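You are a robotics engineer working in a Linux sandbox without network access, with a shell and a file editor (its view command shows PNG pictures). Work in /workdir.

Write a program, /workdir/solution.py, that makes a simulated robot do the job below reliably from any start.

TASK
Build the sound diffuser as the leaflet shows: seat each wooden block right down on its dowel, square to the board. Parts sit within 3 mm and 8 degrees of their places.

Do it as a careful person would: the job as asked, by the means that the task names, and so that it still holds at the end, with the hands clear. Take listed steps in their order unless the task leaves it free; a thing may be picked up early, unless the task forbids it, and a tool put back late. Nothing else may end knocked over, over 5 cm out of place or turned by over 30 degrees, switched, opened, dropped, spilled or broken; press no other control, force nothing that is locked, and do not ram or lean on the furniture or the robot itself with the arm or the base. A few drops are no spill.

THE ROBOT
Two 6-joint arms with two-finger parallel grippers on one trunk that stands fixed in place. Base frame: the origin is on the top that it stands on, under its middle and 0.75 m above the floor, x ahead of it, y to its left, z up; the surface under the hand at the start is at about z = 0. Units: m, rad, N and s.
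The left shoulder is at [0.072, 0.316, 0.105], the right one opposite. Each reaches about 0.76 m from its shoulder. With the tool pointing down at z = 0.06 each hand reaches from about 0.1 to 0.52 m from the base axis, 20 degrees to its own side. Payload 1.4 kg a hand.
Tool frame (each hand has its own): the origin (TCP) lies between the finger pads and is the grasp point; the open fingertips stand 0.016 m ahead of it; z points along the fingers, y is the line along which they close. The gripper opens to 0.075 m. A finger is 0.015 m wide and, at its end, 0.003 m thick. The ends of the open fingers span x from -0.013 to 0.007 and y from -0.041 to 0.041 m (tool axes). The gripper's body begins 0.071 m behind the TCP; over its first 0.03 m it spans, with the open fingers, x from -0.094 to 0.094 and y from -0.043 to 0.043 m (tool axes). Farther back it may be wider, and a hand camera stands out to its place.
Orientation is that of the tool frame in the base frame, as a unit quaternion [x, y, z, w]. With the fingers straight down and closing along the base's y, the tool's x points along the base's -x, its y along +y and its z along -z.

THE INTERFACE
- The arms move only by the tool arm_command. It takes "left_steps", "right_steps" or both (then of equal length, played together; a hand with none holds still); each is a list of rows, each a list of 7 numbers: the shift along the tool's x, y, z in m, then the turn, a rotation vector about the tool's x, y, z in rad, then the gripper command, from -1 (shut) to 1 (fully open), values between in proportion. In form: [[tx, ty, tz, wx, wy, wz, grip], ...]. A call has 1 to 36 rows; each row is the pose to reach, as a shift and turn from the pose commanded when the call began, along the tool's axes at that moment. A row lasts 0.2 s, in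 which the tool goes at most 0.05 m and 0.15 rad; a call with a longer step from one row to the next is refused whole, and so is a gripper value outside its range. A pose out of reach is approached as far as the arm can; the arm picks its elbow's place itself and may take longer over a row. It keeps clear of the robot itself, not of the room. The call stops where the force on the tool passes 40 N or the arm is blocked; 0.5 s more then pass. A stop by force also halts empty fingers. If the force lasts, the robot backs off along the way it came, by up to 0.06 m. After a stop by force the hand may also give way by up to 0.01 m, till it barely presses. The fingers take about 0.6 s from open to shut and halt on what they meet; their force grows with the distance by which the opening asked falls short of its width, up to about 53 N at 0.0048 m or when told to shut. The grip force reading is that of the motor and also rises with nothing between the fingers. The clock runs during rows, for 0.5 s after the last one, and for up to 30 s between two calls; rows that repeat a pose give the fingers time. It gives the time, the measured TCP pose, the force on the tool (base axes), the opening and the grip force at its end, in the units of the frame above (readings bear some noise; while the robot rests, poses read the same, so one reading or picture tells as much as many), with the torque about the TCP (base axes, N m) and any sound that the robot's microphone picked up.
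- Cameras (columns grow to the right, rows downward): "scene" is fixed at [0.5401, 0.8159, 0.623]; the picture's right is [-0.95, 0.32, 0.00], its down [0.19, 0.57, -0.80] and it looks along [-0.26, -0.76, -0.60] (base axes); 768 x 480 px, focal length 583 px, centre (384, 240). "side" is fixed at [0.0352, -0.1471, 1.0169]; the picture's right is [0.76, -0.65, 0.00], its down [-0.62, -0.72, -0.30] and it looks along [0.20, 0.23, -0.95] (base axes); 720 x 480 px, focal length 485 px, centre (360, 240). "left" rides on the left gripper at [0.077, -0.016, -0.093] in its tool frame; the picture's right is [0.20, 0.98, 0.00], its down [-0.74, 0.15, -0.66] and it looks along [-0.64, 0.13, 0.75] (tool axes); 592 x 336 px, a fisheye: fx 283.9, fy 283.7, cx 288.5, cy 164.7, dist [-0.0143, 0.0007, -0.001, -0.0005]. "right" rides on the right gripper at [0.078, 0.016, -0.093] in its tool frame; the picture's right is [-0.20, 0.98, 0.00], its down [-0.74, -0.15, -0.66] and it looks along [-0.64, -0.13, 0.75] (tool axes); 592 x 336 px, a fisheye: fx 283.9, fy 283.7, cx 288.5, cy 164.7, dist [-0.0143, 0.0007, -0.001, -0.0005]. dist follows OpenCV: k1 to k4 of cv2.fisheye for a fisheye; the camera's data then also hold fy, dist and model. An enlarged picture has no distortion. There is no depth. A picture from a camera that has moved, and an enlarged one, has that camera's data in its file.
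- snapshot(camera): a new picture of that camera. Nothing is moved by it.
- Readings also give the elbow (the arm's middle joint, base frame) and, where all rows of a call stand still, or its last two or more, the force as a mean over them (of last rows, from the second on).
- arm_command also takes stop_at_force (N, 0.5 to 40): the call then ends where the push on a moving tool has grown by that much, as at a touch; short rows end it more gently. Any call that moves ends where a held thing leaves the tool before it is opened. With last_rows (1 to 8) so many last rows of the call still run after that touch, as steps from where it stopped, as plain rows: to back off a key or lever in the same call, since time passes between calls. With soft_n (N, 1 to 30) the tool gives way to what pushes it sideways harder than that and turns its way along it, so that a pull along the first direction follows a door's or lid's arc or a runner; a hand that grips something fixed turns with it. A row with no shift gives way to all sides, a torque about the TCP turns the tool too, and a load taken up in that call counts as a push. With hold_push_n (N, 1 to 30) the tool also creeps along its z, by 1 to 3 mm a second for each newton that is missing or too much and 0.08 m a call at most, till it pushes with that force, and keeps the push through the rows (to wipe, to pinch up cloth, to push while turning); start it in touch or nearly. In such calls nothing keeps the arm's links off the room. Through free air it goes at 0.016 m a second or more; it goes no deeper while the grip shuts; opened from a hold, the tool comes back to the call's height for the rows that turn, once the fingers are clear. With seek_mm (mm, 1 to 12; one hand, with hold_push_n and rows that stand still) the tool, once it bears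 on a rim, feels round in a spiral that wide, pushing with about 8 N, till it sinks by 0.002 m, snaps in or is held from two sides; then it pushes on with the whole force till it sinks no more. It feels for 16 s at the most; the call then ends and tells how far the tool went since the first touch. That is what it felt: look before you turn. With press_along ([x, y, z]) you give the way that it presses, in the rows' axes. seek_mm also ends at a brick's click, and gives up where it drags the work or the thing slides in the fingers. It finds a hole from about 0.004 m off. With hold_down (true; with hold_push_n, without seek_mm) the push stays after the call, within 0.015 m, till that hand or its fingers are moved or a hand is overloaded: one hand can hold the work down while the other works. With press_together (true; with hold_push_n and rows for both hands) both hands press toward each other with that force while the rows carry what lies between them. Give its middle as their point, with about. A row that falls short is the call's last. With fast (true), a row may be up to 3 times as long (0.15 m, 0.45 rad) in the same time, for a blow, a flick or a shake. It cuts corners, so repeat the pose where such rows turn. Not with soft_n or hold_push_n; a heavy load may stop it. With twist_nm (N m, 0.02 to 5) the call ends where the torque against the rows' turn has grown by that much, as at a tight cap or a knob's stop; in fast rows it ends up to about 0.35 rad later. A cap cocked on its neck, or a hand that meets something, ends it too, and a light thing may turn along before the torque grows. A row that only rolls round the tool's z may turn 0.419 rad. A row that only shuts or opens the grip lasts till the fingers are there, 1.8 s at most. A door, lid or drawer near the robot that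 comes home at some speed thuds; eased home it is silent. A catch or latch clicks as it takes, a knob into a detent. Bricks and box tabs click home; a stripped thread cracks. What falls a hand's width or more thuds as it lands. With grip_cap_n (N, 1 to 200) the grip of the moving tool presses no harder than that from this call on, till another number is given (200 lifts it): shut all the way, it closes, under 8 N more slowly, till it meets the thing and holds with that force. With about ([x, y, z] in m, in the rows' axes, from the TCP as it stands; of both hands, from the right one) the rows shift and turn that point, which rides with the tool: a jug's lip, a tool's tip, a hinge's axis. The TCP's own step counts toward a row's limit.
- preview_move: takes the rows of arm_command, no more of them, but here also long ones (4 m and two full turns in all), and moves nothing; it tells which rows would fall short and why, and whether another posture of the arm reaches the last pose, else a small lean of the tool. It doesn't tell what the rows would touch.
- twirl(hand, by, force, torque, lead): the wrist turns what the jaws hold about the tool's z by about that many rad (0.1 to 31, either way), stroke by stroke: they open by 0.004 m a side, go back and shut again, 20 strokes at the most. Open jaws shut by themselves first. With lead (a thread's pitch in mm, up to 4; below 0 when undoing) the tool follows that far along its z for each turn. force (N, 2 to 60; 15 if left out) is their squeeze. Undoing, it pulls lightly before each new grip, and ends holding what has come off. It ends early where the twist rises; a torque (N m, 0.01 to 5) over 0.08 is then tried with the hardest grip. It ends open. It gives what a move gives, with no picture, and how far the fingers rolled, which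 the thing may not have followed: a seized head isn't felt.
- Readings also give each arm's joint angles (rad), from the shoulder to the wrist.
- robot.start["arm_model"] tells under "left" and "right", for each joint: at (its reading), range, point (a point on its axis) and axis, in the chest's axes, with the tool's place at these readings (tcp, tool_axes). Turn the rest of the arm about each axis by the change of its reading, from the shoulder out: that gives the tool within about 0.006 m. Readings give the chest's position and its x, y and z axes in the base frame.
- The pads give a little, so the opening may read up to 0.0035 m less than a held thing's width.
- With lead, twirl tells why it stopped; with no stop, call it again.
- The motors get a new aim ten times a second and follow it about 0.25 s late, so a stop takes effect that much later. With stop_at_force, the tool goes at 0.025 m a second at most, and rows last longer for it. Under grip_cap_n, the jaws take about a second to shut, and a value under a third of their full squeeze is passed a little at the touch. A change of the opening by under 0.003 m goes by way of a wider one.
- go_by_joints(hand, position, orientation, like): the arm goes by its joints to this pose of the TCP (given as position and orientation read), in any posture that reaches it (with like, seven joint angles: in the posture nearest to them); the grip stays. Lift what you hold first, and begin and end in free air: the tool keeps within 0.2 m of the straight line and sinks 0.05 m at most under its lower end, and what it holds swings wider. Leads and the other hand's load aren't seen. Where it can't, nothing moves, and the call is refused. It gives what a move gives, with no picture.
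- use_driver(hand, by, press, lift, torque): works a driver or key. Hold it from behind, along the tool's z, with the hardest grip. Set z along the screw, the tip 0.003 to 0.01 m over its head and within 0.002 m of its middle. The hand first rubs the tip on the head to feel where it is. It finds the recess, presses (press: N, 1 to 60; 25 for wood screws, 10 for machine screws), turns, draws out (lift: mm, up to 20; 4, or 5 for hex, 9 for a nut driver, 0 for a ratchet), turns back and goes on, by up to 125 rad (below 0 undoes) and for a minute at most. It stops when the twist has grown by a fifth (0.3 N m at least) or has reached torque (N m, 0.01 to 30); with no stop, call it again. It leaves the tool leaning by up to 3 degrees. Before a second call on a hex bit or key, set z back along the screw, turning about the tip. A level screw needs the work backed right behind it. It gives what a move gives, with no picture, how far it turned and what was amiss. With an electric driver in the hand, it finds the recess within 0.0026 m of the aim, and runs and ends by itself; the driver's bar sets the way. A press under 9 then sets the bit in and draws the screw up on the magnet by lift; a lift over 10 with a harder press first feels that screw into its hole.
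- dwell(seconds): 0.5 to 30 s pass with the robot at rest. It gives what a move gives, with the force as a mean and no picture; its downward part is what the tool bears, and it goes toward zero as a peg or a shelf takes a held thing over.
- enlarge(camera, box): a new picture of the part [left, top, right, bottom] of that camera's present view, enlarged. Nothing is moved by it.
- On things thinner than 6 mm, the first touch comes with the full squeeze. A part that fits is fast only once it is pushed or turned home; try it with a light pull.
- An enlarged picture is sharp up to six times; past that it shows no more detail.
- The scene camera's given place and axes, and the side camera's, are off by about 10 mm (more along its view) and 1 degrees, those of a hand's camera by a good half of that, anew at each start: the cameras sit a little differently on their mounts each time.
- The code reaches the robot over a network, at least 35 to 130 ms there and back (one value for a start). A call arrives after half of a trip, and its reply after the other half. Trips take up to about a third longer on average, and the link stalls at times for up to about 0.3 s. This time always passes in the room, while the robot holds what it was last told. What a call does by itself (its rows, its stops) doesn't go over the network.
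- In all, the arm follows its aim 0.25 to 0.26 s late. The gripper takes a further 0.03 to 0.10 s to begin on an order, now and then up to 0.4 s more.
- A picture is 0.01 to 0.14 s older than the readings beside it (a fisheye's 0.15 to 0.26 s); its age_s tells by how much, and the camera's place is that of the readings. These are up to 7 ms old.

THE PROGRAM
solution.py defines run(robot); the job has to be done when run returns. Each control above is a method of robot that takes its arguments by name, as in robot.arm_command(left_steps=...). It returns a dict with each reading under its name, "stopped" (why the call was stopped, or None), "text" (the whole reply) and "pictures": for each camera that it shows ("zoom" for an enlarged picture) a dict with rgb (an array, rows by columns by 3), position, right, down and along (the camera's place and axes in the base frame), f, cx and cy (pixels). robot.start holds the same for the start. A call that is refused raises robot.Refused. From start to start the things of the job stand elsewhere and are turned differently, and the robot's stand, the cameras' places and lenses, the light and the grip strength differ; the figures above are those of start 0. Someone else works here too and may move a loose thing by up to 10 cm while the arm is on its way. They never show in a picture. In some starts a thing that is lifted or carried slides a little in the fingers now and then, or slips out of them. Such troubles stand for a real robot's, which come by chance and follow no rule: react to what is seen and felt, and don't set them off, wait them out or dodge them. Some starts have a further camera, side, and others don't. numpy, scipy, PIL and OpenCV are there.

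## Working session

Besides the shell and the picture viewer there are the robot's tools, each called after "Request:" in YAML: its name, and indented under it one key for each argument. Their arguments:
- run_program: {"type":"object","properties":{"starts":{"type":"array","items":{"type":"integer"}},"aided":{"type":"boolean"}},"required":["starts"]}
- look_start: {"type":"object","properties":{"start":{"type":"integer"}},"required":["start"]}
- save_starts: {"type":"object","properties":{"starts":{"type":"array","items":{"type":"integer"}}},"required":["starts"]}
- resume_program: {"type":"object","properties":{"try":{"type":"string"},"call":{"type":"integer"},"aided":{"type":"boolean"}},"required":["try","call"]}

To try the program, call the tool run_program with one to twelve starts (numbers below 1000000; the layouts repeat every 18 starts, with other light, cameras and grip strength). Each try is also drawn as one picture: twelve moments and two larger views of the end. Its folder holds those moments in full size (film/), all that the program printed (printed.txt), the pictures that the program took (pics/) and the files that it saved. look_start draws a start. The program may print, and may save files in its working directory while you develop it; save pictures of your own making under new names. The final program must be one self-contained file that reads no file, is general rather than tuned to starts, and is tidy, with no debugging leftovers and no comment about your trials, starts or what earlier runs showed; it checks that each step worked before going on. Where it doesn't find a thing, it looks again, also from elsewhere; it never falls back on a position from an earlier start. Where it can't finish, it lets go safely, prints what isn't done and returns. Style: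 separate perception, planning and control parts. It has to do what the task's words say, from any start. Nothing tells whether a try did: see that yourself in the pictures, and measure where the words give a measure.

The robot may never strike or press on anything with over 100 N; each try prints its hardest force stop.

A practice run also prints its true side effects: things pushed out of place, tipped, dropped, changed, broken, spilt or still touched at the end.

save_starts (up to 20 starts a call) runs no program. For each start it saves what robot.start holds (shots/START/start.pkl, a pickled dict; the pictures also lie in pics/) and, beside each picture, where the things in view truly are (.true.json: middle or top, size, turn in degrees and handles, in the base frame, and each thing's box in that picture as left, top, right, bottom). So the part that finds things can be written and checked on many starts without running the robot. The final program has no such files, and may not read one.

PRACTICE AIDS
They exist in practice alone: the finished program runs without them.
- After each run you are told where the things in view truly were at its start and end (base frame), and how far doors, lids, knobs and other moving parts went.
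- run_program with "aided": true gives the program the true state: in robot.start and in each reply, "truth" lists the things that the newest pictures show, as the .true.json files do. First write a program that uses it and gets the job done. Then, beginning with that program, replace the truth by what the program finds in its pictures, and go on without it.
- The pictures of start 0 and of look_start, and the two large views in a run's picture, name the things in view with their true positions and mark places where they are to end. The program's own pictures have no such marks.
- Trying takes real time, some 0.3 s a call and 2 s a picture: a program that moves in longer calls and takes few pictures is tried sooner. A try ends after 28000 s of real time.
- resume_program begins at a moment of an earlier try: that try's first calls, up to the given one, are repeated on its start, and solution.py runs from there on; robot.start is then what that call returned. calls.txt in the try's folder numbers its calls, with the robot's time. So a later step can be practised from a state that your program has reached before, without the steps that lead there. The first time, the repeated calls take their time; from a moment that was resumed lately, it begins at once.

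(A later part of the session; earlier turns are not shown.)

```bash
cd /workdir && cat parts/20_edges.py
```

```text
# ======================================================================================
# Perception: pictures, shapes, and fitting the one to the other
# ======================================================================================


class View:
    """An undistorted picture with its camera: `given` as the robot reports it, `pose` as fitted."""

    def __init__(self, picture):
        self.rgb = np.asarray(picture["rgb"], np.float32)
        self.smooth = cv2.GaussianBlur(self.rgb, (0, 0), 0.6)
        self.size = np.array(self.rgb.shape[1::-1])
        self.f = picture["f"]
        self.centre = np.array([picture["cx"], picture["cy"]]) - 0.5
        u, _, v = np.linalg.svd(np.column_stack([picture[k] for k in ("right", "down", "along")]))
        self.given = frame(u @ v, picture["position"])
        self.pose = self.given.copy()
        self.masked = np.zeros(self.rgb.shape[:2], bool)
        self.colours = None

    @property
    def eye(self):
        return self.pose[:3, 3]

    def local(self, points):
        return (points - self.eye) @ self.pose[:3, :3]

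    def pixels(self, local):
        depth = local[..., 2:]
        return np.where(depth > 0.01, self.f * local[..., :2] / np.maximum(depth, 0.01) + self.centre, -1e4)

    def project(self, points):
        return self.pixels(self.local(points))

    def shows(self, pixels, border=3):
        inside = ((pixels >= border) & (pixels <= self.size - 1 - border)).all(-1)
        at = np.clip(np.rint(pixels), 0, self.size - 1).astype(int)
        return inside & ~self.masked[at[..., 1], at[..., 0]]

    def mask(self, points, grow):
        """Leave out the part of the picture that the hull of these points (camera frame) covers."""
        hull = cv2.convexHull(np.rint(self.pixels(points[points[:, 2] > 0.011])).astype(np.int32))
        image = np.zeros(self.masked.shape, np.uint8)
        cv2.fillConvexPoly(image, hull, 1)
        cv2.polylines(image, [hull], True, 1, max(1, int(2 * grow)))
        self.masked |= image > 0


def sample(image, pixels):
    """Values of an image between its pixels, for an array of places of any shape."""
    flat = pixels.reshape(-1, 2).astype(np.float32)
    grid = np.zeros((len(flat) // 1024 + 1, 1024, 2), np.float32)
    grid.reshape(-1, 2)[:len(flat)] = flat
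    layers = image.reshape(*image.shape[:2], -1)
    values = [cv2.remap(np.ascontiguousarray(layers[..., k:k + 4]), grid, None, cv2.INTER_LINEAR,
                        borderMode=cv2.BORDER_REPLICATE).reshape(grid.shape[0] * 1024, -1)
              for k in range(0, layers.shape[2], 4)]
    return np.hstack(values)[:len(flat)].reshape(pixels.shape[:-1] + image.shape[2:])


def box_outline(half, eye, pixel, bevel=BEVEL):
    """Points on the edges of a box that face the eye, the edges' directions, and the way outward
    (zero where both faces show). `pixel` is the angle between two points."""
    points, tangents, outward = [], [], []
    axes = np.eye(3)
    for along, s, t in itertools.product(range(3), (-1, 1), (-1, 1)):
        a, b = (along + 1) % 3, (along + 2) % 3
        facing = int(s * eye[a] > half[a]) + int(t * eye[b] > half[b])
        if not facing:
            continue
        middle = s * (half[a] - bevel) * axes[a] + t * (half[b] - bevel) * axes[b]
        ends = unit(middle + np.outer((-1, 1), half[along] * axes[along]) - eye)
        count = int(np.clip(norm(ends[0] - ends[1]) / pixel, 2, 28))
        way = unit(s * axes[a] + t * axes[b])
        if facing == 1:
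            side = unit(np.cross(axes[along], eye - middle))
            way = side * np.sign(side @ way)
        elif way[2] > 0.5:
            middle = middle - bevel * UP  # a bevel is lit like the top beside it
        steps = ((np.arange(count) + 0.5) / count * 2 - 1) * (half[along] - 0.0015)
        points.append(middle + bevel * way + np.outer(steps, axes[along]))
        tangents.append(np.tile(axes[along], (count, 1)))
        outward.append(np.tile(way * (facing == 1), (count, 1)))
    if not points:
        return np.zeros((3, 0, 3))
    return np.stack([np.vstack(points), np.vstack(tangents), np.vstack(outward)])


def behind_box(pose, half, eye, points):
    """Which points the box hides from the eye."""
    start = (eye - pose[:3, 3]) @ pose[:3, :3]
    rays = (points - eye) @ pose[:3, :3]
    rays = np.where(np.abs(rays) < 1e-9, 1e-9, rays)
    near, far = (-half - start) / rays, (half - start) / rays
    enter, leave = np.minimum(near, far).max(-1), np.maximum(near, far).min(-1)
    return (enter < leave) & (enter < 1) & (leave > 0)


class Block:
    """A wooden block. Its frame lies in its middle, with z away from the hole."""

    def __init__(self, kind, pose):
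        self.kind, self.pose = kind, pose
        self.length = LENGTHS[kind]
        self.half = np.array([WIDTH, WIDTH, self.length]) / 2
        self.cell = None

    def outline(self, eye, pixel):
        return box_outline(self.half, eye, pixel)

    def hides(self, eye, points, grow=0.0):
        return behind_box(self.pose, self.half + grow, eye, points)

    @property
    def top(self):
        return carry(self.pose, UP * self.length / 2)

    @property
    def foot(self):
        return carry(self.pose, -UP * self.length / 2)


class Board:
    """The back board. Its frame lies on the table under its middle, with x away from the red strip."""

    def __init__(self, pose):
        self.pose = pose
        self.half = np.array([BOARD_SIDE, BOARD_SIDE, BOARD_TOP]) / 2

    def outline(self, eye, pixel):
        lift = UP * BOARD_TOP / 2
        slab = box_outline(self.half, eye - lift, 1.5 * pixel)
        slab[0] += lift
        parts = [slab[:, slab[0, :, 2] > 0.6 * BOARD_TOP]]
        x0, x1, y0, y1 = STRIP
        parts += [np.array([[[x, y, BOARD_TOP]], [[0, 1, 0]], [[out, 0, 0]]])
                  for x, out in ((x0, -1), (x1, 1)) for y in np.linspace(y0 + 0.004, y1 - 0.004, 9)]
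        parts += [np.array([[[x, y, BOARD_TOP]], [[1, 0, 0]], [[0, out, 0]]])
                  for y, out in ((y0, -1), (y1, 1)) for x in np.linspace(x0 + 0.003, x1 - 0.003, 3)]
        parts += [self.dowel_outline(place, eye) for place in CELLS.values()]
        edges = np.concatenate(parts, axis=1)
        hidden = np.zeros(edges.shape[1], bool)
        for place in CELLS.values():
            other = np.linalg.norm(edges[0, :, :2] - place, axis=1) > 2 * DOWEL_RADIUS
            half = np.array([DOWEL_RADIUS, DOWEL_RADIUS, DOWEL_TOP / 2]) + 0.0005
            hidden |= other & behind_box(upright([*place, DOWEL_TOP / 2]), half, eye, edges[0])
        return edges[:, ~hidden]

    @staticmethod
    def dowel_outline(place, eye):
        toward = eye - [*place, DOWEL_TOP]
        rise = np.arctan2(toward[2], norm(toward[:2]))
        angles = np.arctan2(toward[1], toward[0]) + np.radians([90, 90, -90, -90, 150, 180, 210, -30, 0, 30])
        out = np.column_stack([np.cos(angles), np.sin(angles), np.zeros(10)])
        shoulder = DOWEL_TOP - DOWEL_CHAMFER
        heights = np.array([shoulder - 0.002, shoulder - 0.007] * 2 + [shoulder] * 6)
        points = [*place, 0] + DOWEL_RADIUS * out + np.outer(heights, UP)
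        if rise < np.pi / 4:
            points[4:7] += DOWEL_CHAMFER * (UP - out[4:7])
        tangents = np.cross(UP, out)
        tangents[:4] = UP
        if rise > 1.2:
            points[:4, 2], tangents[:4] = shoulder, np.cross(UP, out[:4])
        out[7:] = 0
        return np.stack([points, tangents, out])

    def hides(self, eye, points, grow=0.0):
        return behind_box(self.pose @ upright(UP * BOARD_TOP / 2), self.half - 0.0005, eye, points)

    def seat(self, cell, length):
        """The pose of a block of this length that sits right down on the cell's dowel."""
        return self.pose @ upright([*CELLS[cell], BOARD_TOP + length / 2])


class Edges:
    """The edges that some bodies should show in a view, as points that ride with the bodies."""

    def __init__(self, view, bodies, others=(), spacing=6.0):
        self.view, self.bodies = view, list(bodies)
        parts, owners = [np.zeros((3, 0, 3))], [np.zeros(0, int)]
        for index, body in enumerate(self.bodies):
            parts.append(body.outline(carry(inverse(body.pose), view.eye), spacing / view.f))
            owners.append(np.full(parts[-1].shape[1], index))
        self.parts, self.owner = np.concatenate(parts, axis=1), np.concatenate(owners)
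        self.total = np.bincount(self.owner, minlength=len(self.bodies))
        points = self.placed()[0]
        keep = view.shows(view.project(points))
        for index, body in enumerate(self.bodies + list(others)):
            keep &= ~(body.hides(view.eye, points, 0.0007) & (self.owner != index))
        self.parts, self.owner = self.parts[:, keep], self.owner[keep]

    def placed(self):
        poses = np.array([body.pose for body in self.bodies]).reshape(-1, 4, 4)[self.owner]
        parts = np.einsum("nij,knj->kni", poses[:, :3, :3], self.parts)
        parts[0] += poses[:, :3, 3]
        return parts

    def seen(self):
        """The points in the room and in the picture, and the edges' normals in the picture."""
        points, tangents, outward = self.placed()
        pixels = self.view.project(points)
        along = unit(self.view.project(points + 1e-4 * tangents) - pixels)
        normals = along[:, ::-1] * [1, -1]
        flip = ((self.view.project(points + 1e-4 * outward) - pixels) * normals).sum(1) < 0
        return points, pixels, np.where(flip[:, None], -normals, normals)

    def search(self, reach, keep=3):
        """Look across every edge for the sharpest changes of colour, `reach` pixels to each side."""
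        _, pixels, self.normals = self.seen()
        offsets = np.arange(-reach - 2, reach + 2.01, 0.5)
        line = pixels[:, None] + offsets[:, None] * self.normals[:, None]
        along = self.normals[:, None, ::-1] * [1, -1]
        profile = sum(sample(self.view.smooth, line + k * along) for k in (-1.5, 0, 1.5)) / 3
        step = np.linalg.norm(profile[:, 2:] - profile[:, :-2], axis=-1)
        level = np.linalg.norm(profile[:, 1:-1], axis=-1)
        before, here, after = step[:, :-2], step[:, 1:-1], step[:, 2:]
        strength = here / (2.0 + 0.022 * level[:, 1:-1])
        strength *= (here >= before) & (here > after) & (strength > 1) & (np.abs(offsets[2:-2]) <= reach)
        strength *= here > 0.6 * cv2.dilate(here, np.ones((1, 11), np.uint8))
        place = offsets[2:-2] + 0.25 * (before - after) / np.minimum(before - 2 * here + after, -1e-6)
        best = np.argsort(-strength, axis=1)[:, :keep]
        self.found = np.take_along_axis(place, best, 1) + (pixels * self.normals).sum(1)[:, None]
        self.strength = np.take_along_axis(strength, best, 1)

    def misses(self, scale):
        """For each point: how far the likeliest edge found lies from it, and how much that counts."""
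        points = self.placed()[0]
        gaps = self.found - (self.view.project(points) * self.normals).sum(1)[:, None]
        weights = np.minimum(self.strength / 3, 1) / (1 + (gaps / scale) ** 2) ** 2
        rows, best = np.arange(len(gaps)), weights.argmax(1)
        return points, gaps[rows, best], weights[rows, best]

    def slopes(self, points):
        """Pixels across the edge for each metre that a point moves."""
        local = self.view.local(points)
        depth = np.maximum(local[:, 2:], 0.01)
        inward = -(self.normals * local[:, :2]).sum(1, keepdims=True) / depth
        return np.hstack([self.normals, inward]) * self.view.f / depth @ self.view.pose[:3, :3].T

    def support(self, body=None, tolerance=1.3):
        """How many points were looked for, and the share of them with an edge where it should be."""
        mine = np.ones(len(self.owner), bool) if body is None else self.owner == self.bodies.index(body)
        if not mine.any():
            return 0, 0.0
        _, gaps, weights = self.misses(tolerance)
        return int(mine.sum()), float(((np.abs(gaps) < tolerance) & (weights > 0))[mine].mean())


def fit(view, bodies, free, others=(), reaches=(8, 4, 2.5)):
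    """Move the free things, bodies or the view itself, until the bodies' edges lie on the picture's.

    `free` maps each such thing to the six spreads (shift, turn) of what is believed about its pose.
    Returns the edges at the end, with `spread`, the remaining uncertainty of each free thing.
    """
    things = list(free)
    believed = [thing.pose.copy() for thing in things]
    stiffness = 1 / np.concatenate([free[thing] for thing in things]) ** 2
    for reach in reaches:
        edges = Edges(view, bodies, others)
        system = np.diag(stiffness)
        if not len(edges.owner):
            break
        edges.search(reach)
        for scale in np.maximum(reach * np.array([0.8, 0.6, 0.45, 0.35, 0.3]), 0.8):
            points, gaps, weights = edges.misses(scale)
            slopes = edges.slopes(points)
            columns = []
            for thing in things:
                sign = -1.0 if thing is view else (edges.owner == edges.bodies.index(thing))[:, None]
                columns.append(sign * np.hstack([slopes, np.cross(points - thing.pose[:3, 3], slopes)]))
            jacobian = np.hstack(columns)
            weighted = jacobian.T * (weights / (0.5 + 0.25 * scale) ** 2)
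            drift = np.concatenate([twist_between(b, thing.pose) for b, thing in zip(believed, things)])
            system = weighted @ jacobian + np.diag(stiffness)
            step = np.linalg.solve(system, weighted @ gaps - stiffness * drift)
            for thing, twist in zip(things, step.reshape(-1, 6)):
                thing.pose = nudged(thing.pose, twist)
    edges.spread = dict(zip(things, np.sqrt(np.diag(np.linalg.inv(system))).reshape(-1, 6)))
    return edges


def spreads(shift, angle):
    """Six spreads from metres and degrees, each a number or one number an axis."""
    return np.r_[np.ones(3) * shift, np.radians(np.ones(3) * angle)]
```

```bash
cd /workdir && cat parts/30_finding.py
```

```text
# ======================================================================================
# Perception: finding the board, the blocks and the fingers
# ======================================================================================

# Brightness, red over green and green over blue, as logarithms and against the bare table:
# the usual value and its spread.
COLOURS = {"table": ((-0.05, 0.00, 0.00), (0.16, 0.030, 0.045)),
           "shade": ((-0.55, 0.02, 0.02), (0.28, 0.045, 0.060)),
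           "board": ((-0.35, -0.16, -0.26), (0.28, 0.030, 0.040)),
           "strip": ((-0.25, 0.81, -0.15), (0.30, 0.150, 0.060)),
           "short top": ((0.42, -0.08, -0.02), (0.15, 0.050, 0.055)),
           "short side": ((-0.72, 0.07, 0.16), (0.28, 0.040, 0.080)),
           "medium top": ((-0.10, 0.32, 0.47), (0.20, 0.065, 0.160)),
           "medium side": ((-1.15, 0.47, 0.74), (0.33, 0.070, 0.180)),
           "long top": ((-0.25, -0.63, -0.24), (0.30, 0.120, 0.045)),
           "long side": ((-1.25, -0.55, -0.14), (0.30, 0.140, 0.080)),
           "longest top": ((-0.55, 0.14, -0.04), (0.20, 0.050, 0.050)),
           "longest side": ((-1.55, 0.27, 0.14), (0.28, 0.060, 0.085))}
WORK_AREA = (-0.04, 0.68, -0.66, 0.70)
STANDING = spreads([0.01, 0.01, 1e-5], [1e-3, 1e-3, 10])


def table_grid(step, area=WORK_AREA):
    x, y = np.meshgrid(np.arange(area[0], area[1], step), np.arange(area[2], area[3], step), indexing="ij")
    return np.stack([x, y, np.zeros_like(x)], -1)


def tones(view):
    logs = np.log(cv2.GaussianBlur(view.rgb, (0, 0), 0.8) + 4)
    return np.dstack([logs.mean(2), logs[..., 0] - logs[..., 1], logs[..., 1] - logs[..., 2]])


def table_tone(views):
    """The colour of the bare table to one camera."""
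    found = [np.array([[4.7, 0.27, 0.3]])]
    for view in views:
        pixels = view.project(table_grid(0.01, (0.06, 0.48, -0.36, 0.40)))
        values = sample(tones(view), pixels[view.shows(pixels)])
        found.append(values[(np.abs(values - [4.8, 0.27, 0.33]) < [0.9, 0.17, 0.22]).all(1)])
    return np.median(np.vstack(found), axis=0)


def classify(view, table):
    """Give the view, for every material, a picture of how likely each pixel shows it."""
    values = (tones(view) - table).astype(np.float32)
    odds = {}
    for name, (usual, spread) in COLOURS.items():
        distance = (((values - np.float32(usual)) / np.float32(spread)) ** 2).sum(2)
        odds[name] = (1 + distance / 6) ** -4.5 / np.float32(np.prod(spread)) ** 0.5
    total = sum(odds.values()) + 0.03
    view.colours = {name: value / total for name, value in odds.items()}
    for kind in LENGTHS:
        view.colours[kind] = view.colours[kind + " top"] + view.colours[kind + " side"]
    view.colours["table"] = view.colours["table"] + view.colours["shade"]


def likelihood(view, material, points):
    pixels = view.project(points)
    return sample(view.colours[material], pixels) * view.shows(pixels, 0)


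def align(view, bodies, span, others=()):
    """Turn the view by up to `span` radians to where most of the bodies' edges meet the picture's."""
    logs = np.log(view.smooth + 15)
    gx, gy = cv2.Sobel(logs, -1, 1, 0) / 8, cv2.Sobel(logs, -1, 0, 1) / 8
    doubled = np.dstack([(gx * gx - gy * gy).sum(2), (2 * gx * gy).sum(2)])
    size = np.linalg.norm(doubled, axis=2, keepdims=True) + 1e-9
    doubled *= np.minimum(np.sqrt(size), 0.08) / size
    for reach, count in ((span, 17), (span / 5, 9)):
        edges = Edges(view, bodies, others, spacing=10)
        if len(edges.owner) < 10:
            return
        points, _, normals = edges.seen()
        wanted = np.column_stack([normals[:, 0] ** 2 - normals[:, 1] ** 2, 2 * normals[:, 0] * normals[:, 1]])
        angles = np.linspace(-reach, reach, count)
        field = cv2.GaussianBlur(doubled, (0, 0), max(1.0, 0.6 * view.f * (angles[1] - angles[0])))
        turns = turn(list(itertools.product(angles, angles, angles[::2])))
        scores = [(sample(field, view.pixels(view.local(points) @ some)) * wanted).sum((1, 2))
                  for some in np.array_split(turns, 6)]
        view.pose = view.pose @ frame(turns[np.concatenate(scores).argmax()])


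def find_board(view):
    """The board's pose by this view's own camera data, and how sure that is; or None."""
    places = table_grid(0.006, (0.15, 0.58, -0.42, 0.45)).reshape(-1, 1, 3)
    ticks = np.arange(-2, 3) * PITCH
    ring = [[*xy, 0] for t in (-0.09, 0.09) for s in (-0.12, 0.12) for xy in ((s, t), (t, s))]
    marks = (("board", 1.0, [[x, y, BOARD_TOP] for x in ticks for y in ticks]),
             ("board", -0.5, ring),
             ("strip", 0.3, [[STRIP[0] + 0.004, y, BOARD_TOP] for y in ticks[1:4]]),
             ("short top", 0.3, [[*xy, DOWEL_TOP] for xy in CELLS.values()]))
    scores = sum(weight * likelihood(view, material, places + points).mean(1) for material, weight, points in marks)
    for _ in range(3):
        place = places[scores.argmax()]
        if scores.max() < 0.25:
            break
        scores[np.linalg.norm(places - place, axis=2)[:, 0] < 0.03] = 0
        for yaw in (0.0, -0.2, 0.2):
            board = Board(upright(place[0], yaw))
            view.pose = view.given.copy()
            align(view, [board], 0.012 / norm(view.eye - place))
            edges = fit(view, [board], {board: spreads(0.02, 5)}, reaches=(12, 8, 6, 4, 2.5))
            board.pose, view.pose = view.given @ inverse(view.pose) @ board.pose, view.given.copy()
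            count, share = edges.support()
            if count > 0.6 * edges.total[0] and share > 0.72 and lean_of(board.pose) < 0.17:
                return board.pose, share * count / edges.total[0]
    return None


def colour_share(view, block, others):
    """How much of the block's faces shows its colour, over the points that nothing hides."""
    eye = carry(inverse(block.pose), view.eye)
    points, weights = [], []
    for axis, sign in itertools.product(range(3), (-1, 1)):
        facing = (sign * eye[axis] - block.half[axis]) / norm(eye)
        if facing > 0:
            face = np.array(list(itertools.product([sign], *[(-0.7, -0.25, 0.25, 0.7)] * 2)))
            points.append(np.roll(face, axis, axis=1) * block.half)
            weights.append(np.full(16, facing))
    if not points:
        return 0.0
    points, weights = carry(block.pose, np.vstack(points)), np.concatenate(weights)
    weights *= view.shows(view.project(points))
    for other in others:
        weights *= ~other.hides(view.eye, points)
    return float(likelihood(view, block.kind, points) @ weights / max(weights.sum(), 1e-6))


def outline_contrast(view, half, rotation, places):
    """For a box at each of many places: how much the colour changes across its edges."""
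    eye = (view.eye - places.mean(0)) @ rotation
    points, tangents, _ = box_outline(half, eye, 0.014 / norm(eye)) @ rotation.T
    across = 0.003 * unit(np.cross(tangents, points + places.mean(0) - view.eye))
    sides = [view.project(places[:, None] + points + sign * across) for sign in (-1, 1)]
    change = np.log((sample(view.smooth, sides[0]) + 12) / (sample(view.smooth, sides[1]) + 12))
    return (np.minimum(np.linalg.norm(change, axis=2), 0.45) * view.shows(sides[0])).mean(1) / 0.45


def block_guesses(view, kind, known, lying):
    """Likely poses of a block of this kind on the table that the known bodies leave unexplained."""
    shape = Block(kind, frame(turn([0, np.pi / 2 * lying, 0])))
    extent = np.abs(shape.pose[:3, :3]) @ shape.half
    places = table_grid(0.004).reshape(-1, 3) + UP * extent[2]
    places = places[likelihood(view, kind, places + UP * extent[2]) > 0.3]
    places = places[np.linalg.norm(places - view.eye, axis=1) < 0.003 * view.f]
    for body in known:
        places = places[~body.hides(view.eye, places + UP * extent[2], 0.001)]
    probes = np.array([[x, y, extent[2]] for x in (-0.011, 0.011) for y in (-0.011, 0.011)] + [[0, 0, 0]])
    colour = likelihood(view, kind, places[:, None] + probes).mean(1)
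    places, colour = places[colour > 0.4], colour[colour > 0.4]
    guesses = []
    tiles = np.floor(places[:, :2] / 0.05) @ [1000, 1]
    for tile in np.unique(tiles):
        here = tiles == tile
        for yaw in np.radians(np.arange(0, 180 if lying else 90, 9)):
            rotation = turn(UP * yaw) @ shape.pose[:3, :3]
            scores = outline_contrast(view, shape.half, rotation, places[here]) * np.sqrt(colour[here])
            guesses.append((scores.max(), frame(rotation, places[here][scores.argmax()])))
    return [(score, Block(kind, pose)) for score, pose in guesses if score > 0.33]


def evidence(view, block, others):
    """The share of the block's outline in sight, the share of that which is there, and its colour share."""
    edges = Edges(view, [block], others, spacing=4)
    if len(edges.owner) < 12:
        return 0.0, 0.0, 0.0
    edges.search(3)
    count, share = edges.support(tolerance=1.5)
    return count / edges.total[0], share, colour_share(view, block, others)


def find_blocks(view, known, kinds=tuple(LENGTHS), lying=False):
    """The blocks on the table that a located view shows besides the known bodies."""
    guesses = sorted((guess for kind in kinds for guess in block_guesses(view, kind, known, lying)),
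                     key=lambda guess: -guess[0])
    found, tried = [], []
    for _, block in guesses:
        others = list(known) + found
        place = block.pose[:3, 3].copy()
        if (sum(kind == block.kind and norm(place - at) < 0.015 for kind, at in tried) >= 2
                or any(body.hides(view.eye, place[None] * [1, 1, 2], -0.002)[0] for body in others)):
            continue
        tried.append((block.kind, place))
        size = view.f * WIDTH / norm(place - view.eye)
        fit(view, [block], {block: STANDING}, others, (np.clip(size / 8, 3, 14), np.clip(size / 16, 3, 7), 2.5))
        in_sight, share, colour = evidence(view, block, others)
        if in_sight > 0.55 and share > 0.7 and colour > 0.5 and not any(overlap(block, body) for body in others):
            found.append(block)
    return found


def box_distance(pose, half, points):
    """How far points lie outside a box; negative inside."""
    beyond = np.abs((points - pose[:3, 3]) @ pose[:3, :3]) - half
    return np.linalg.norm(np.maximum(beyond, 0), axis=-1) + np.minimum(beyond.max(-1), 0)


def box_skin(half):
    """Points on a box's edges and faces."""
    counts = [int(np.ceil(size / 0.0101)) + 1 for size in half]
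    points = np.array(list(itertools.product(*[np.linspace(-1, 1, count) for count in counts])))
    return points[np.abs(points).max(1) > 0.999] * half


def overlap(block, body):
    return box_distance(body.pose, body.half, carry(block.pose, box_skin(block.half * 0.8))).min() < 0


class Fingers:
    """The outline of the two fingers as their hand's camera sees them, in the tool frame."""

    # x, y beyond half the opening, z
    OUTER = np.array([[0.0057, 0.0029, 0.0153], [0.0057, 0.0074, -0.0112], [0.0057, 0.0188, -0.0392]])
    INNER = np.array([[-0.0043, -0.0001, 0.0143], [-0.0333, 0.0008, -0.0192]])
    END = np.array([[0.0046, 0.0005, 0.0157], [0.0046, 0.0025, 0.0157]])
    ROOT = np.array([[0.0057, 0.033, -0.072], [0.0057, 0.002, -0.072], [-0.09, 0.033, -0.072], [-0.09, 0.002, -0.072]])

    def __init__(self, opening):
        self.opening, self.pose = opening, np.eye(4)

    def on_side(self, points, side):
        return (points + [0, self.opening / 2, 0]) * [1, side, 1]

    def outline(self, eye, pixel):
        lines = ((self.OUTER[:2], 7), (self.OUTER[1:], 7), (self.INNER, 9), (self.END, 3))
        parts = []
        for side, (ends, count) in itertools.product((1, -1), lines):
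            start, end = self.on_side(ends, side)
            parts += [[start + (end - start) * (k + 0.5) / count, unit(end - start), np.zeros(3)] for k in range(count)]
        return np.array(parts).transpose(1, 0, 2)

    def hides(self, eye, points, grow=0.0):
        return np.zeros(len(points), bool)

    def mask_in(self, view, mount, margin):
        """Leave the gripper out of its own camera's picture."""
        pieces = [self.on_side(np.vstack(rows), side) for side in (1, -1)
                  for rows in ((self.OUTER[:2], self.INNER, self.END), (self.OUTER[1:], self.INNER[1:], self.ROOT))]
        pieces.append(np.array(list(itertools.product((0.02, -0.1), (-0.06, 0.06), (-0.071, -0.16)))))
        for piece in pieces:
            view.mask(carry(inverse(mount), piece), margin * view.f / 0.11)


def find_mount(pictures, mount, opening):
    """The hand camera's true place in the tool frame, from pictures of the same part of its view; or None.

    The fingers are the only dark thing that stays put, so the brightest of the pictures shows them best.
    """
    view = View({**pictures[0], "rgb": np.max([picture["rgb"] for picture in pictures], axis=0)})
    view.pose = mount
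    fingers = Fingers(opening)
    points, _, _ = fingers.outline(None, None)
    pixels = view.project(points)
    inward = np.array([pixels[:26].mean(0)] * 26 + [pixels[26:].mean(0)] * 26) - pixels
    normals = unit(view.project(points + 1e-4 * fingers.outline(None, None)[1]) - pixels)[:, ::-1] * [1, -1]
    normals *= np.sign((normals * inward).sum(1))[:, None] * 0.0012 * view.f / 0.11
    steps = np.arange(-0.018, 0.0181, 0.0015)
    shifts = np.array(list(itertools.product(steps, repeat=3)))
    pixels = view.project(points + shifts[:, None])
    brightness = np.log(view.smooth.mean(2) + 10)
    contrast = np.clip(sample(brightness, pixels - normals) - sample(brightness, pixels + normals), -0.6, 0.6)
    fingers.pose = upright(shifts[contrast.mean(1).argmax()])
    edges = fit(view, [fingers], {fingers: spreads(0.005, 0.01)}, reaches=(4, 2.5))
    return shifted(mount, -fingers.pose[:3, 3]) if edges.support()[1] > 0.75 else None
```

```bash
cd /workdir && cat dev/kin.py dev/lib.py tmp/det.py solution.py
```

```text
import numpy as np
from scipy.spatial.transform import Rotation as Rot
def T(R=None,p=None):
    M=np.eye(4)
    if R is not None: M[:3,:3]=R
    if p is not None: M[:3,3]=p
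    return M
def rv(v): return Rot.from_rotvec(v).as_matrix()
def pose_of(r,h): return T(Rot.from_quat(r[h+'_orientation']).as_matrix(),r[h+'_position'])
DOWN=np.diag([-1.,1,-1])
def down(p,yaw=0,tilt=0):
    return T(rv([0,0,yaw])@rv([0,-tilt,0])@DOWN,p)
def rows_to(A,B,grip,step=0.04,ang=0.12,hold=0):
    D=np.linalg.inv(A)@B
    w=Rot.from_matrix(D[:3,:3]).as_rotvec(); t=D[:3,3]
    n=max(1,int(np.ceil(max(np.linalg.norm(t)/step,np.linalg.norm(w)/ang))))
    return [[*(t*min(k/n,1)).tolist(),*(w*min(k/n,1)).tolist(),grip] for k in range(1,n+1+hold)]

class Kin:
    def __init__(s,m,chest):
        k=[0,1,3,4,5,6]
        s.at=np.array(m['at'])[k]; s.lim=np.array(m['range'])[k]
        s.pt=np.array(m['point'])[k]+chest; s.ax=np.array(m['axis'])[k]; s.ax/=np.linalg.norm(s.ax,axis=1)[:,None]
        U,_,V=np.linalg.svd(np.array(m['tool_axes']).T)
        s.home=T(U@V,np.array(m['tcp'])+chest)
        W=s.pt[5]+s.ax[5]*((s.pt[4]-s.pt[5])@s.ax[5])
        s.W=(np.linalg.inv(s.home)@np.r_[W,1])[:3]
        s.base=s.pt[0][:2]
        s.sh=np.array([np.linalg.norm(s.pt[1][:2]-s.base),s.pt[1][2]])
        s.L=np.linalg.norm(np.diff([s.pt[1],s.pt[2],s.pt[3],W],axis=0),axis=1)
        s.sign=np.array([s.ax[0][2],1,1,1,1,1.])
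        a=s.raw(s.home)[0]
        t=s.raw(s.fk(s.at+0.01))[0]
        s.sign=np.sign(t-a); s.off=s.at-s.sign*a
    def fk(s,q):
        M=np.eye(4)
        for p,a,d in zip(s.pt,s.ax,q-s.at):
            R=rv(a*d); M=M@T(R,p-R@p)
        return M@s.home
    def raw(s,M):
        R=M[...,:3,:3]; W=M[...,:3,3]+R@s.W
        az=np.arctan2(W[...,1]-s.base[1],W[...,0]-s.base[0]); c,n=np.cos(az),np.sin(az)
        z=R[...,2]; zr=z[...,0]*c+z[...,1]*n; zn=-z[...,0]*n+z[...,1]*c
        p4=np.arctan2(zr,z[...,2])%(2*np.pi)
        r=np.hypot(W[...,0]-s.base[0],W[...,1]-s.base[1])-s.L[2]*np.sin(p4)-s.sh[0]
        h=W[...,2]-s.L[2]*np.cos(p4)-s.sh[1]
        ce=(r*r+h*h-s.L[0]**2-s.L[1]**2)/(2*s.L[0]*s.L[1])
        e=np.arccos(np.clip(ce,-1,1))
        p2=np.arctan2(r,h)-np.arctan2(s.L[1]*np.sin(e),s.L[0]+s.L[1]*np.cos(e))
        a5=np.stack([np.cos(p4)*c,np.cos(p4)*n,-np.sin(p4)],-1)
        roll=np.arctan2((a5*R[...,1]).sum(-1),(a5*R[...,0]).sum(-1))
        return np.stack([az,p2,e,p4-p2-e,np.arcsin(np.clip(zn,-1,1)),roll],-1),ce<1
    def ik(s,M):
        a,ok=s.raw(M); q=a*s.sign+s.off
        m=np.minimum(q-s.lim[:,0],s.lim[:,1]-q).min(-1)
        return q,np.where(ok,np.minimum(m,a[...,2]-0.2),-1)
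import glob,sys,pickle,json,os,time
_src=''.join(open(f).read() for f in sorted(glob.glob('/workdir/parts/*.py')))
open('/workdir/tmp/_all.py','w').write(_src)
exec(compile(_src,'/workdir/tmp/_all.py','exec'))
np.set_printoptions(precision=3,suppress=True,linewidth=200)
YB=[.18,-.02,-.02,.08,.08,.08,.08,.18,.13,.13,.08,.08,.08,.03,.08,-.12,.08,-.02]
def truth_of(n):
    i=n%18; seen={}
    for c in ['side','scene','left','right']:
        for t in json.load(open(f'/workdir/shots/{i}/pics/000_{c}.true.json'))['things']:
            if 'wooden' in t['name']: seen[tuple(t['centre'])]=t
    bl=[Block(t['name'].split()[0],upright([*t['centre'][:2],t['size'][2]/2],np.radians(t['yaw']))) for t in seen.values()]
    return Board(upright([.32 if i==13 else .37,YB[i],0])),bl
def draw(view,edges,k=1,gamma=.7):
    im=(255*(view.rgb[...,::-1]/255)**gamma).astype(np.uint8)
    im=cv2.resize(im,None,fx=k,fy=k,interpolation=cv2.INTER_CUBIC)
    for e in (edges if isinstance(edges,list) else [edges]):
        if not len(e.owner): continue
        px=e.seen()[1]
        ok=np.ones(len(px),bool)
        if hasattr(e,'found'):
            _,g,w=e.misses(1.3); ok=(abs(g)<1.3)&(w>0)
        for p,o in zip(px,ok): cv2.circle(im,tuple(np.rint(((p+.5)*k-.5)*8).astype(int).tolist()),8,(0,255,0) if o else (255,0,255),-1,cv2.LINE_AA,3)
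    return im
def sheet(ims,n,path='/workdir/tmp/a.png',size=None):
    h=max(i.shape[0] for i in ims); w=max(i.shape[1] for i in ims)
    out=np.zeros((-(-len(ims)//n)*h,n*w,3),np.uint8)
    for k,i in enumerate(ims): out[k//n*h:k//n*h+i.shape[0],k%n*w:k%n*w+i.shape[1]]=i
    if size: out=cv2.resize(out,None,fx=size,fy=size,interpolation=cv2.INTER_AREA)
    cv2.imwrite(path,out)
import sys; sys.path.insert(0,'dev')
from lib import *
import kin
ims=[]
tb=0;td=0;cnt=0
for n in (2,21,40,59,78,105):
    s,log=pickle.load(open(f'runs/006_start{n}/log.pkl','rb'))
    board,blocks=truth_of(n); mount={}
    for h in SIDES:
        m0=inverse(kin.pose_of(s,h))@View(s['pictures'][h]).given
        ms=[l for l in log if l['cam']==h and l['tag']=='mid']
        mount[h]=find_mount([l['pic'] for l in ms[:3]],m0,.0525)
        print(n,h,None if mount[h] is None else (mount[h]-m0)[:3,3]*1000,end=' | ')
        if mount[h] is None: mount[h]=m0
    print()
    L=log[:4]+log[4::3]; tone={c:table_tone([View(l['pic']) for l in L if l['cam']==c]) for c in {l['cam'] for l in L}}
    out=[]
    for l in L:
        v=View(l['pic']); classify(v,tone[l['cam']])
        if l['cam'] in SIDES: Fingers(.0525).mask_in(v,mount[l['cam']],.002)
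        t=time.time(); r=find_board(v); tb+=time.time()-t; cnt+=1
        if r is None:
            e=Edges(v,[board]); out.append(f"{l['cam'][:2]}:--({len(e.owner)/e.total[0]:.1f})"); continue
        v.pose=board.pose@inverse(r[0])@v.given
        t=time.time(); F=find_blocks(v,[board]); td+=time.time()-t
        err=[min(norm(f.pose[:3,3]-b.pose[:3,3]) for b in blocks if b.kind==f.kind)*1000 for f in F]
        vis=sum(evidence(v,b,[o for o in blocks if o is not b])[0]>.8 and norm(b.pose[:3,3]-v.eye)<.003*v.f for b in blocks)
        out.append(f"{l['cam'][:2]}:{len(F)}/{vis} e{max(err+[0]):.0f}")
        if len(F)<vis or max(err+[0])>8:
            e=Edges(v,F+[board]); im=draw(v,e); im[v.masked]//=2; ims.append(im)
    print('   ',' '.join(out))
print(tb/cnt,td/cnt,len(ims))
if ims: sheet(ims[:6],3,size=.8)
import sys,time,pickle,os
import numpy as np, cv2
sys.path.insert(0,'/workdir/dev')
from kin import *
def run(robot):
    log=[]
    rng=np.random.default_rng(1)
    K={h:Kin(robot.start['arm_model'][h],np.array(robot.start['chest position'])) for h in('left','right')}
    cur={h:pose_of(robot.start,h) for h in K}
    last={}
    yb=[t for t in robot.start['truth'] if t['name'] in('body sleeve',)]
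    yb=yb[0]['centre'][1]+0.375 if yb else 0.05
    def go(h,B,g=0.4,**k):
        r=robot.arm_command(**{h+'_steps':rows_to(cur[h],B,g,**k)})
        cur[h]=pose_of(r,h); last[h]=r
        if r['stopped'] or np.linalg.norm((cur[h]-B)[:3,3])>.004: print(h,B[:3,3].round(3),'err',((pose_of(r,h)-B)[:3,3]*1000).round(1),r['stopped'])
        return r
    def shot(cam,box,tag):
        r=robot.enlarge(camera=cam,box=box)
        log.append(dict(cam=cam,tag=tag,pic=r['pictures']['zoom'],read={k:v for k,v in last.get(cam,{}).items() if k!='truth'}))
    def around(cam,X,s,tag):
        p=robot.start['pictures'][cam]; d=np.array(X)-p['position']
        u=p['f']*(d@p['right'])/(d@p['along'])+p['cx']; v=p['f']*(d@p['down'])/(d@p['along'])+p['cy']
        k=s*p['f']/(d@p['along']); H,W=p['rgb'].shape[:2]
        shot(cam,[max(0,int(u-1.5*k)),max(0,int(v-k)),min(W,int(u+1.5*k)),min(H,int(v+k))],tag)
    park={h:down([.2,s*.47,.23],s*.9,.5) for h,s in(('left',1),('right',-1))}
    for h in K:
        go(h,down(cur[h][:3,3]+[0,0,.07],0,.45)); go(h,park[h])
    for cam in ('scene','side'):
        if cam in robot.start['pictures']:
            around(cam,[.32,yb,.03],.4,'all'); around(cam,[.37,yb,.03],.15,'board')
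    for h,s in(('left',1),('right',-1)):
        n=0
        while n<16:
            P=np.array([rng.uniform(.18,.42),yb+s*rng.uniform(-.1,.2),rng.uniform(.15,.27)])
            az=np.arctan2(P[1]-s*.3,P[0]-.06)
            B=down(P,az+rng.uniform(-.9,.9),rng.uniform(.2,.7))
            A=cur[h]; D=np.linalg.inv(A)@B; w=Rot.from_matrix(D[:3,:3]).as_rotvec()
            if K[h].ik(np.array([A@T(rv(w*t),D[:3,3]*t) for t in np.linspace(0,1,10)]))[1].min()<.02: continue
            go(h,B,hold=2); n+=1
            shot(h,[0,0,592,336],'wide')
            if n%4==0: shot(h,[130,0,450,230],'mid')
        go(h,down([.25,s*.3,.23],0,.55)); go(h,park[h])
    pickle.dump((robot.start,log),open('log.pkl','wb'))
```

View /workdir/tmp/a.png

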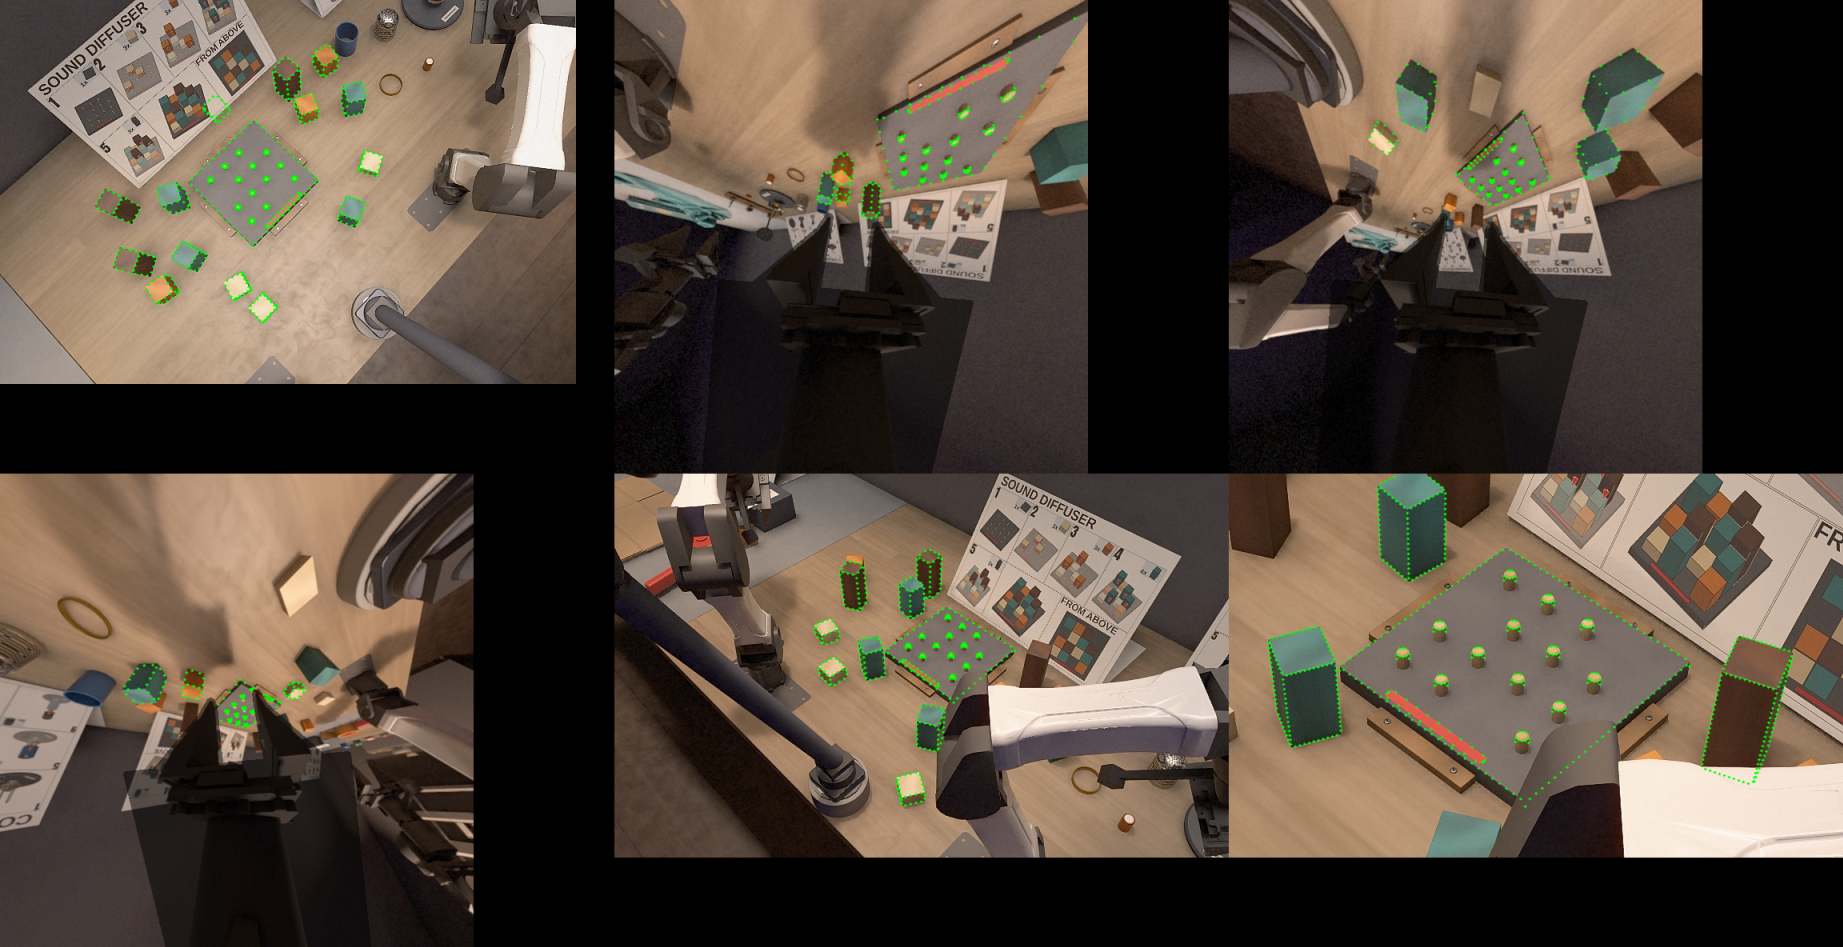

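View /workdir/start0/pics/000_scene.png

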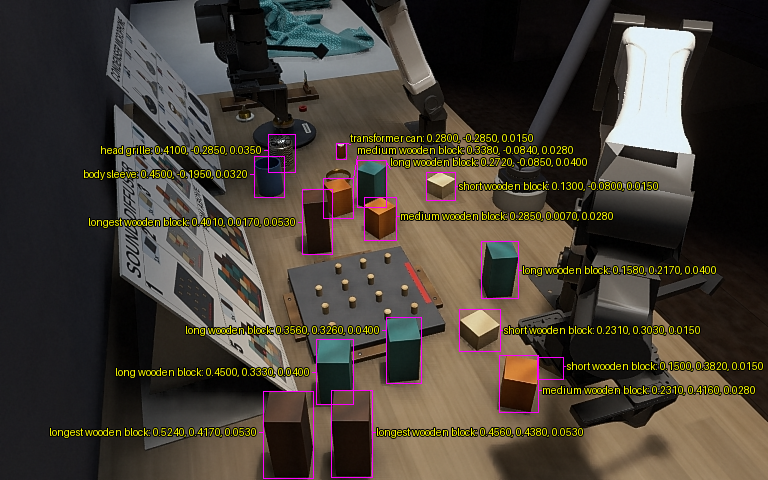

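View /workdir/start0/pics/000_side.png

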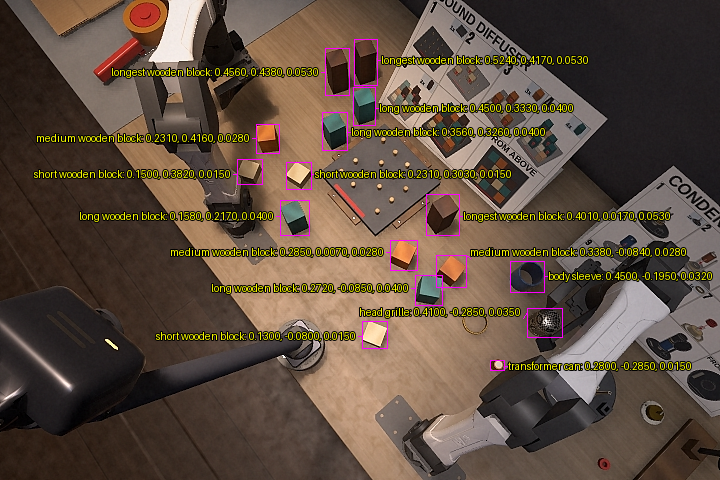

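```bash
cd /workdir && df -h . | tail -1 && ls runs/006_start2 runs/006_start2/pics | head -20 && head -5 runs/006_start2/calls.txt && python3 - <<'E'
import pickle,numpy as np,cv2
s=pickle.load(open('shots/0/start.pkl','rb'))
for h in('left','right'):
    m=s['arm_model'][h]
    print(h,{k:np.array(v).round(3).tolist() for k,v in m.items() if k in('range','point')})
print({k:v for k,v in s['pictures']['left'].items() if k!='rgb'})
print(s.keys())
for n in range(18):
    s=pickle.load(open(f'shots/{n}/start.pkl','rb'))
    p=s['pictures']
    print(n,s['left_position'],s['right_position'],s['chest position'],p['left']['rgb'].shape,p['left']['f'],p['left'].get('model'),p['scene']['rgb'].shape,np.round(p['scene']['position'],2),round(p['scene']['f']),p['scene'].get('model'),p['side'].get('model'))
ims=[cv2.imread(f'shots/{n}/pics/000_{h}.png') for n,h in((0,'left'),(0,'right'),(5,'left'),(15,'right'),(7,'right'),(9,'left'))]
cv2.imwrite('tmp/a.png',np.vstack([np.hstack(ims[:3]),np.hstack(ims[3:])]))
E
```

```text
/dev/vda        252G  2.0G   80G   3% /
runs/006_start2:
calls.txt
film
film.png
log.pkl
pics
printed.txt
solution.py

runs/006_start2/pics:
000_left.json
000_left.png
000_right.json
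000_right.png
000_scene.json
000_scene.png
000_side.json
000_side.png
006_zoom.json
006_zoom.png
1 1.4 s arm_command
2 3.5 s arm_command
3 4.9 s arm_command
4 7.1 s arm_command
5 7.2 s enlarge
left {'range': [[-2.583, 3.019], [-1.536, 2.059], [0.0, 0.0], [0.035, 3.054], [-1.536, 1.536], [0.035, 3.107], [-2.059, 2.059]], 'point': [[0.06, 0.3, -0.041], [0.072, 0.316, 0.0], [0.072, 0.316, 0.0], [0.08, 0.326, 0.264], [0.232, 0.526, 0.267], [0.256, 0.558, 0.193], [0.232, 0.526, 0.157]]}
right {'range': [[-2.583, 3.019], [-1.536, 2.059], [0.0, 0.0], [0.035, 3.054], [-1.536, 1.536], [0.035, 3.107], [-2.059, 2.059]], 'point': [[0.06, -0.3, -0.041], [0.08, -0.3, 0.0], [0.08, -0.3, 0.0], [0.191, -0.299, 0.239], [0.442, -0.298, 0.266], [0.482, -0.298, 0.192], [0.442, -0.298, 0.157]]}
{'position': array([0.112 , 0.511 , 0.2257]), 'right': array([-0.204 ,  0.9789,  0.0072]), 'down': array([0.7408, 0.1496, 0.6549]), 'along': array([ 0.64  ,  0.1389, -0.7557]), 'f': 283.9, 'cx': 288.5, 'cy': 164.7, 'fy': 283.7, 'dist': array([-0.0143,  0.0007, -0.001 , -0.0005]), 'model': 'fisheye', 'age_s': 0.203}
dict_keys(['stopped', 'text', 'time', 'left_position', 'left_orientation', 'left_force', 'left_torque', 'left_grip_width', 'left_grip_force', 'left_joint angles', 'left_elbow', 'right_position', 'right_orientation', 'right_force', 'right_torque', 'right_grip_width', 'right_grip_force', 'right_joint angles', 'right_elbow', 'chest position', 'chest axes', 'pictures', 'arm_model'])
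0 [0.1881, 0.5274, 0.1316] [0.398, -0.2978, 0.1308] [0.0, -0.0, 0.105] (336, 592, 3) 283.9 fisheye (480, 768, 3) [0.54 0.82 0.62] 583 None None
1 [0.3996, 0.298, 0.1312] [0.3991, -0.2978, 0.1309] [0.0001, 0.0001, 0.105] (336, 592, 3) 283.9 fisheye (480, 768, 3) [ 0.44 -0.78  1.11] 659 None None
2 [0.3962, 0.2977, 0.1323] [0.3971, -0.2977, 0.1314] [0.0, 0.0, 0.105] (336, 592, 3) 283.9 fisheye (480, 768, 3) [-0.46  1.    1.22] 659 None None
3 [0.3978, 0.2976, 0.1316] [0.3981, -0.2985, 0.1307] [0.0, -0.0001, 0.1051] (336, 592, 3) 283.9 fisheye (480, 768, 3) [-0.49  1.    1.33] 659 None None
4 [0.3983, 0.2979, 0.1302] [0.3999, -0.2981, 0.1303] [0.0, 0.0, 0.105] (336, 592, 3) 283.9 fisheye (480, 768, 3) [-0.27 -0.36  0.82] 620 None None
5 [0.3987, 0.2975, 0.131] [0.3988, -0.2981, 0.1305] [-0.0, -0.0001, 0.1051] (336, 592, 3) 283.9 fisheye (480, 768, 3) [-0.31 -0.72  0.96] 659 None None
6 [0.3987, 0.2976, 0.1314] [0.3975, -0.2978, 0.131] [0.0001, 0.0001, 0.1049] (336, 592, 3) 283.9 fisheye (480, 768, 3) [-0.07 -0.32  0.88] 494 None None
7 [0.2028, 0.5208, 0.1335] [0.3988, -0.2982, 0.1306] [0.0001, 0.0001, 0.1051] (336, 592, 3) 283.9 fisheye (480, 768, 3) [-0.11 -0.31  0.88] 565 None None
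8 [0.3978, 0.2977, 0.1356] [0.398, -0.2979, 0.1309] [0.0001, -0.0003, 0.105] (336, 592, 3) 283.9 fisheye (480, 768, 3) [ 0.59 -0.41  0.79] 569 None None
9 [0.3972, 0.298, 0.1323] [0.3992, -0.2978, 0.1306] [-0.0001, -0.0001, 0.105] (336, 592, 3) 283.9 fisheye (480, 768, 3) [-0.07 -0.39  0.91] 652 None None
10 [0.399, 0.2979, 0.1222] [0.3975, -0.2979, 0.1316] [0.0, -0.0001, 0.105] (336, 592, 3) 283.9 fisheye (480, 768, 3) [0.28 0.56 0.86] 545 None None
11 [0.2525, 0.4827, 0.1324] [0.3988, -0.2975, 0.1309] [-0.0001, -0.0001, 0.1051] (336, 592, 3) 283.9 fisheye (480, 768, 3) [-0.22 -0.33  0.79] 599 None None
12 [0.3971, 0.2977, 0.1319] [0.3983, -0.2979, 0.1312] [-0.0003, -0.0001, 0.1051] (336, 592, 3) 283.9 fisheye (480, 768, 3) [0.09 0.55 0.89] 599 None None
13 [0.3981, 0.2977, 0.1342] [0.3971, -0.2978, 0.1313] [-0.0001, -0.0002, 0.105] (336, 592, 3) 283.9 fisheye (480, 768, 3) [-0.18 -0.35  0.88] 548 None None
14 [0.3992, 0.2976, 0.1307] [0.3995, -0.2979, 0.1304] [0.0, -0.0001, 0.1049] (336, 592, 3) 283.9 fisheye (480, 768, 3) [ 0.01 -0.42  0.87] 490 None None
15 [0.3972, 0.2979, 0.1317] [0.3972, -0.2982, 0.1308] [-0.0001, -0.0001, 0.105] (336, 592, 3) 283.9 fisheye (480, 768, 3) [-0.63 -1.07  1.08] 659 None None
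16 [0.3968, 0.2979, 0.1326] [0.3989, -0.298, 0.131] [-0.0, -0.0001, 0.105] (336, 592, 3) 283.9 fisheye (480, 768, 3) [-0.19 -0.35  0.78] 620 None None
17 [0.3975, 0.2979, 0.1321] [0.3974, -0.2979, 0.1307] [-0.0, 0.0, 0.1051] (336, 592, 3) 283.9 fisheye (480, 768, 3) [-0.78  1.25  1.56] 659 None None
```

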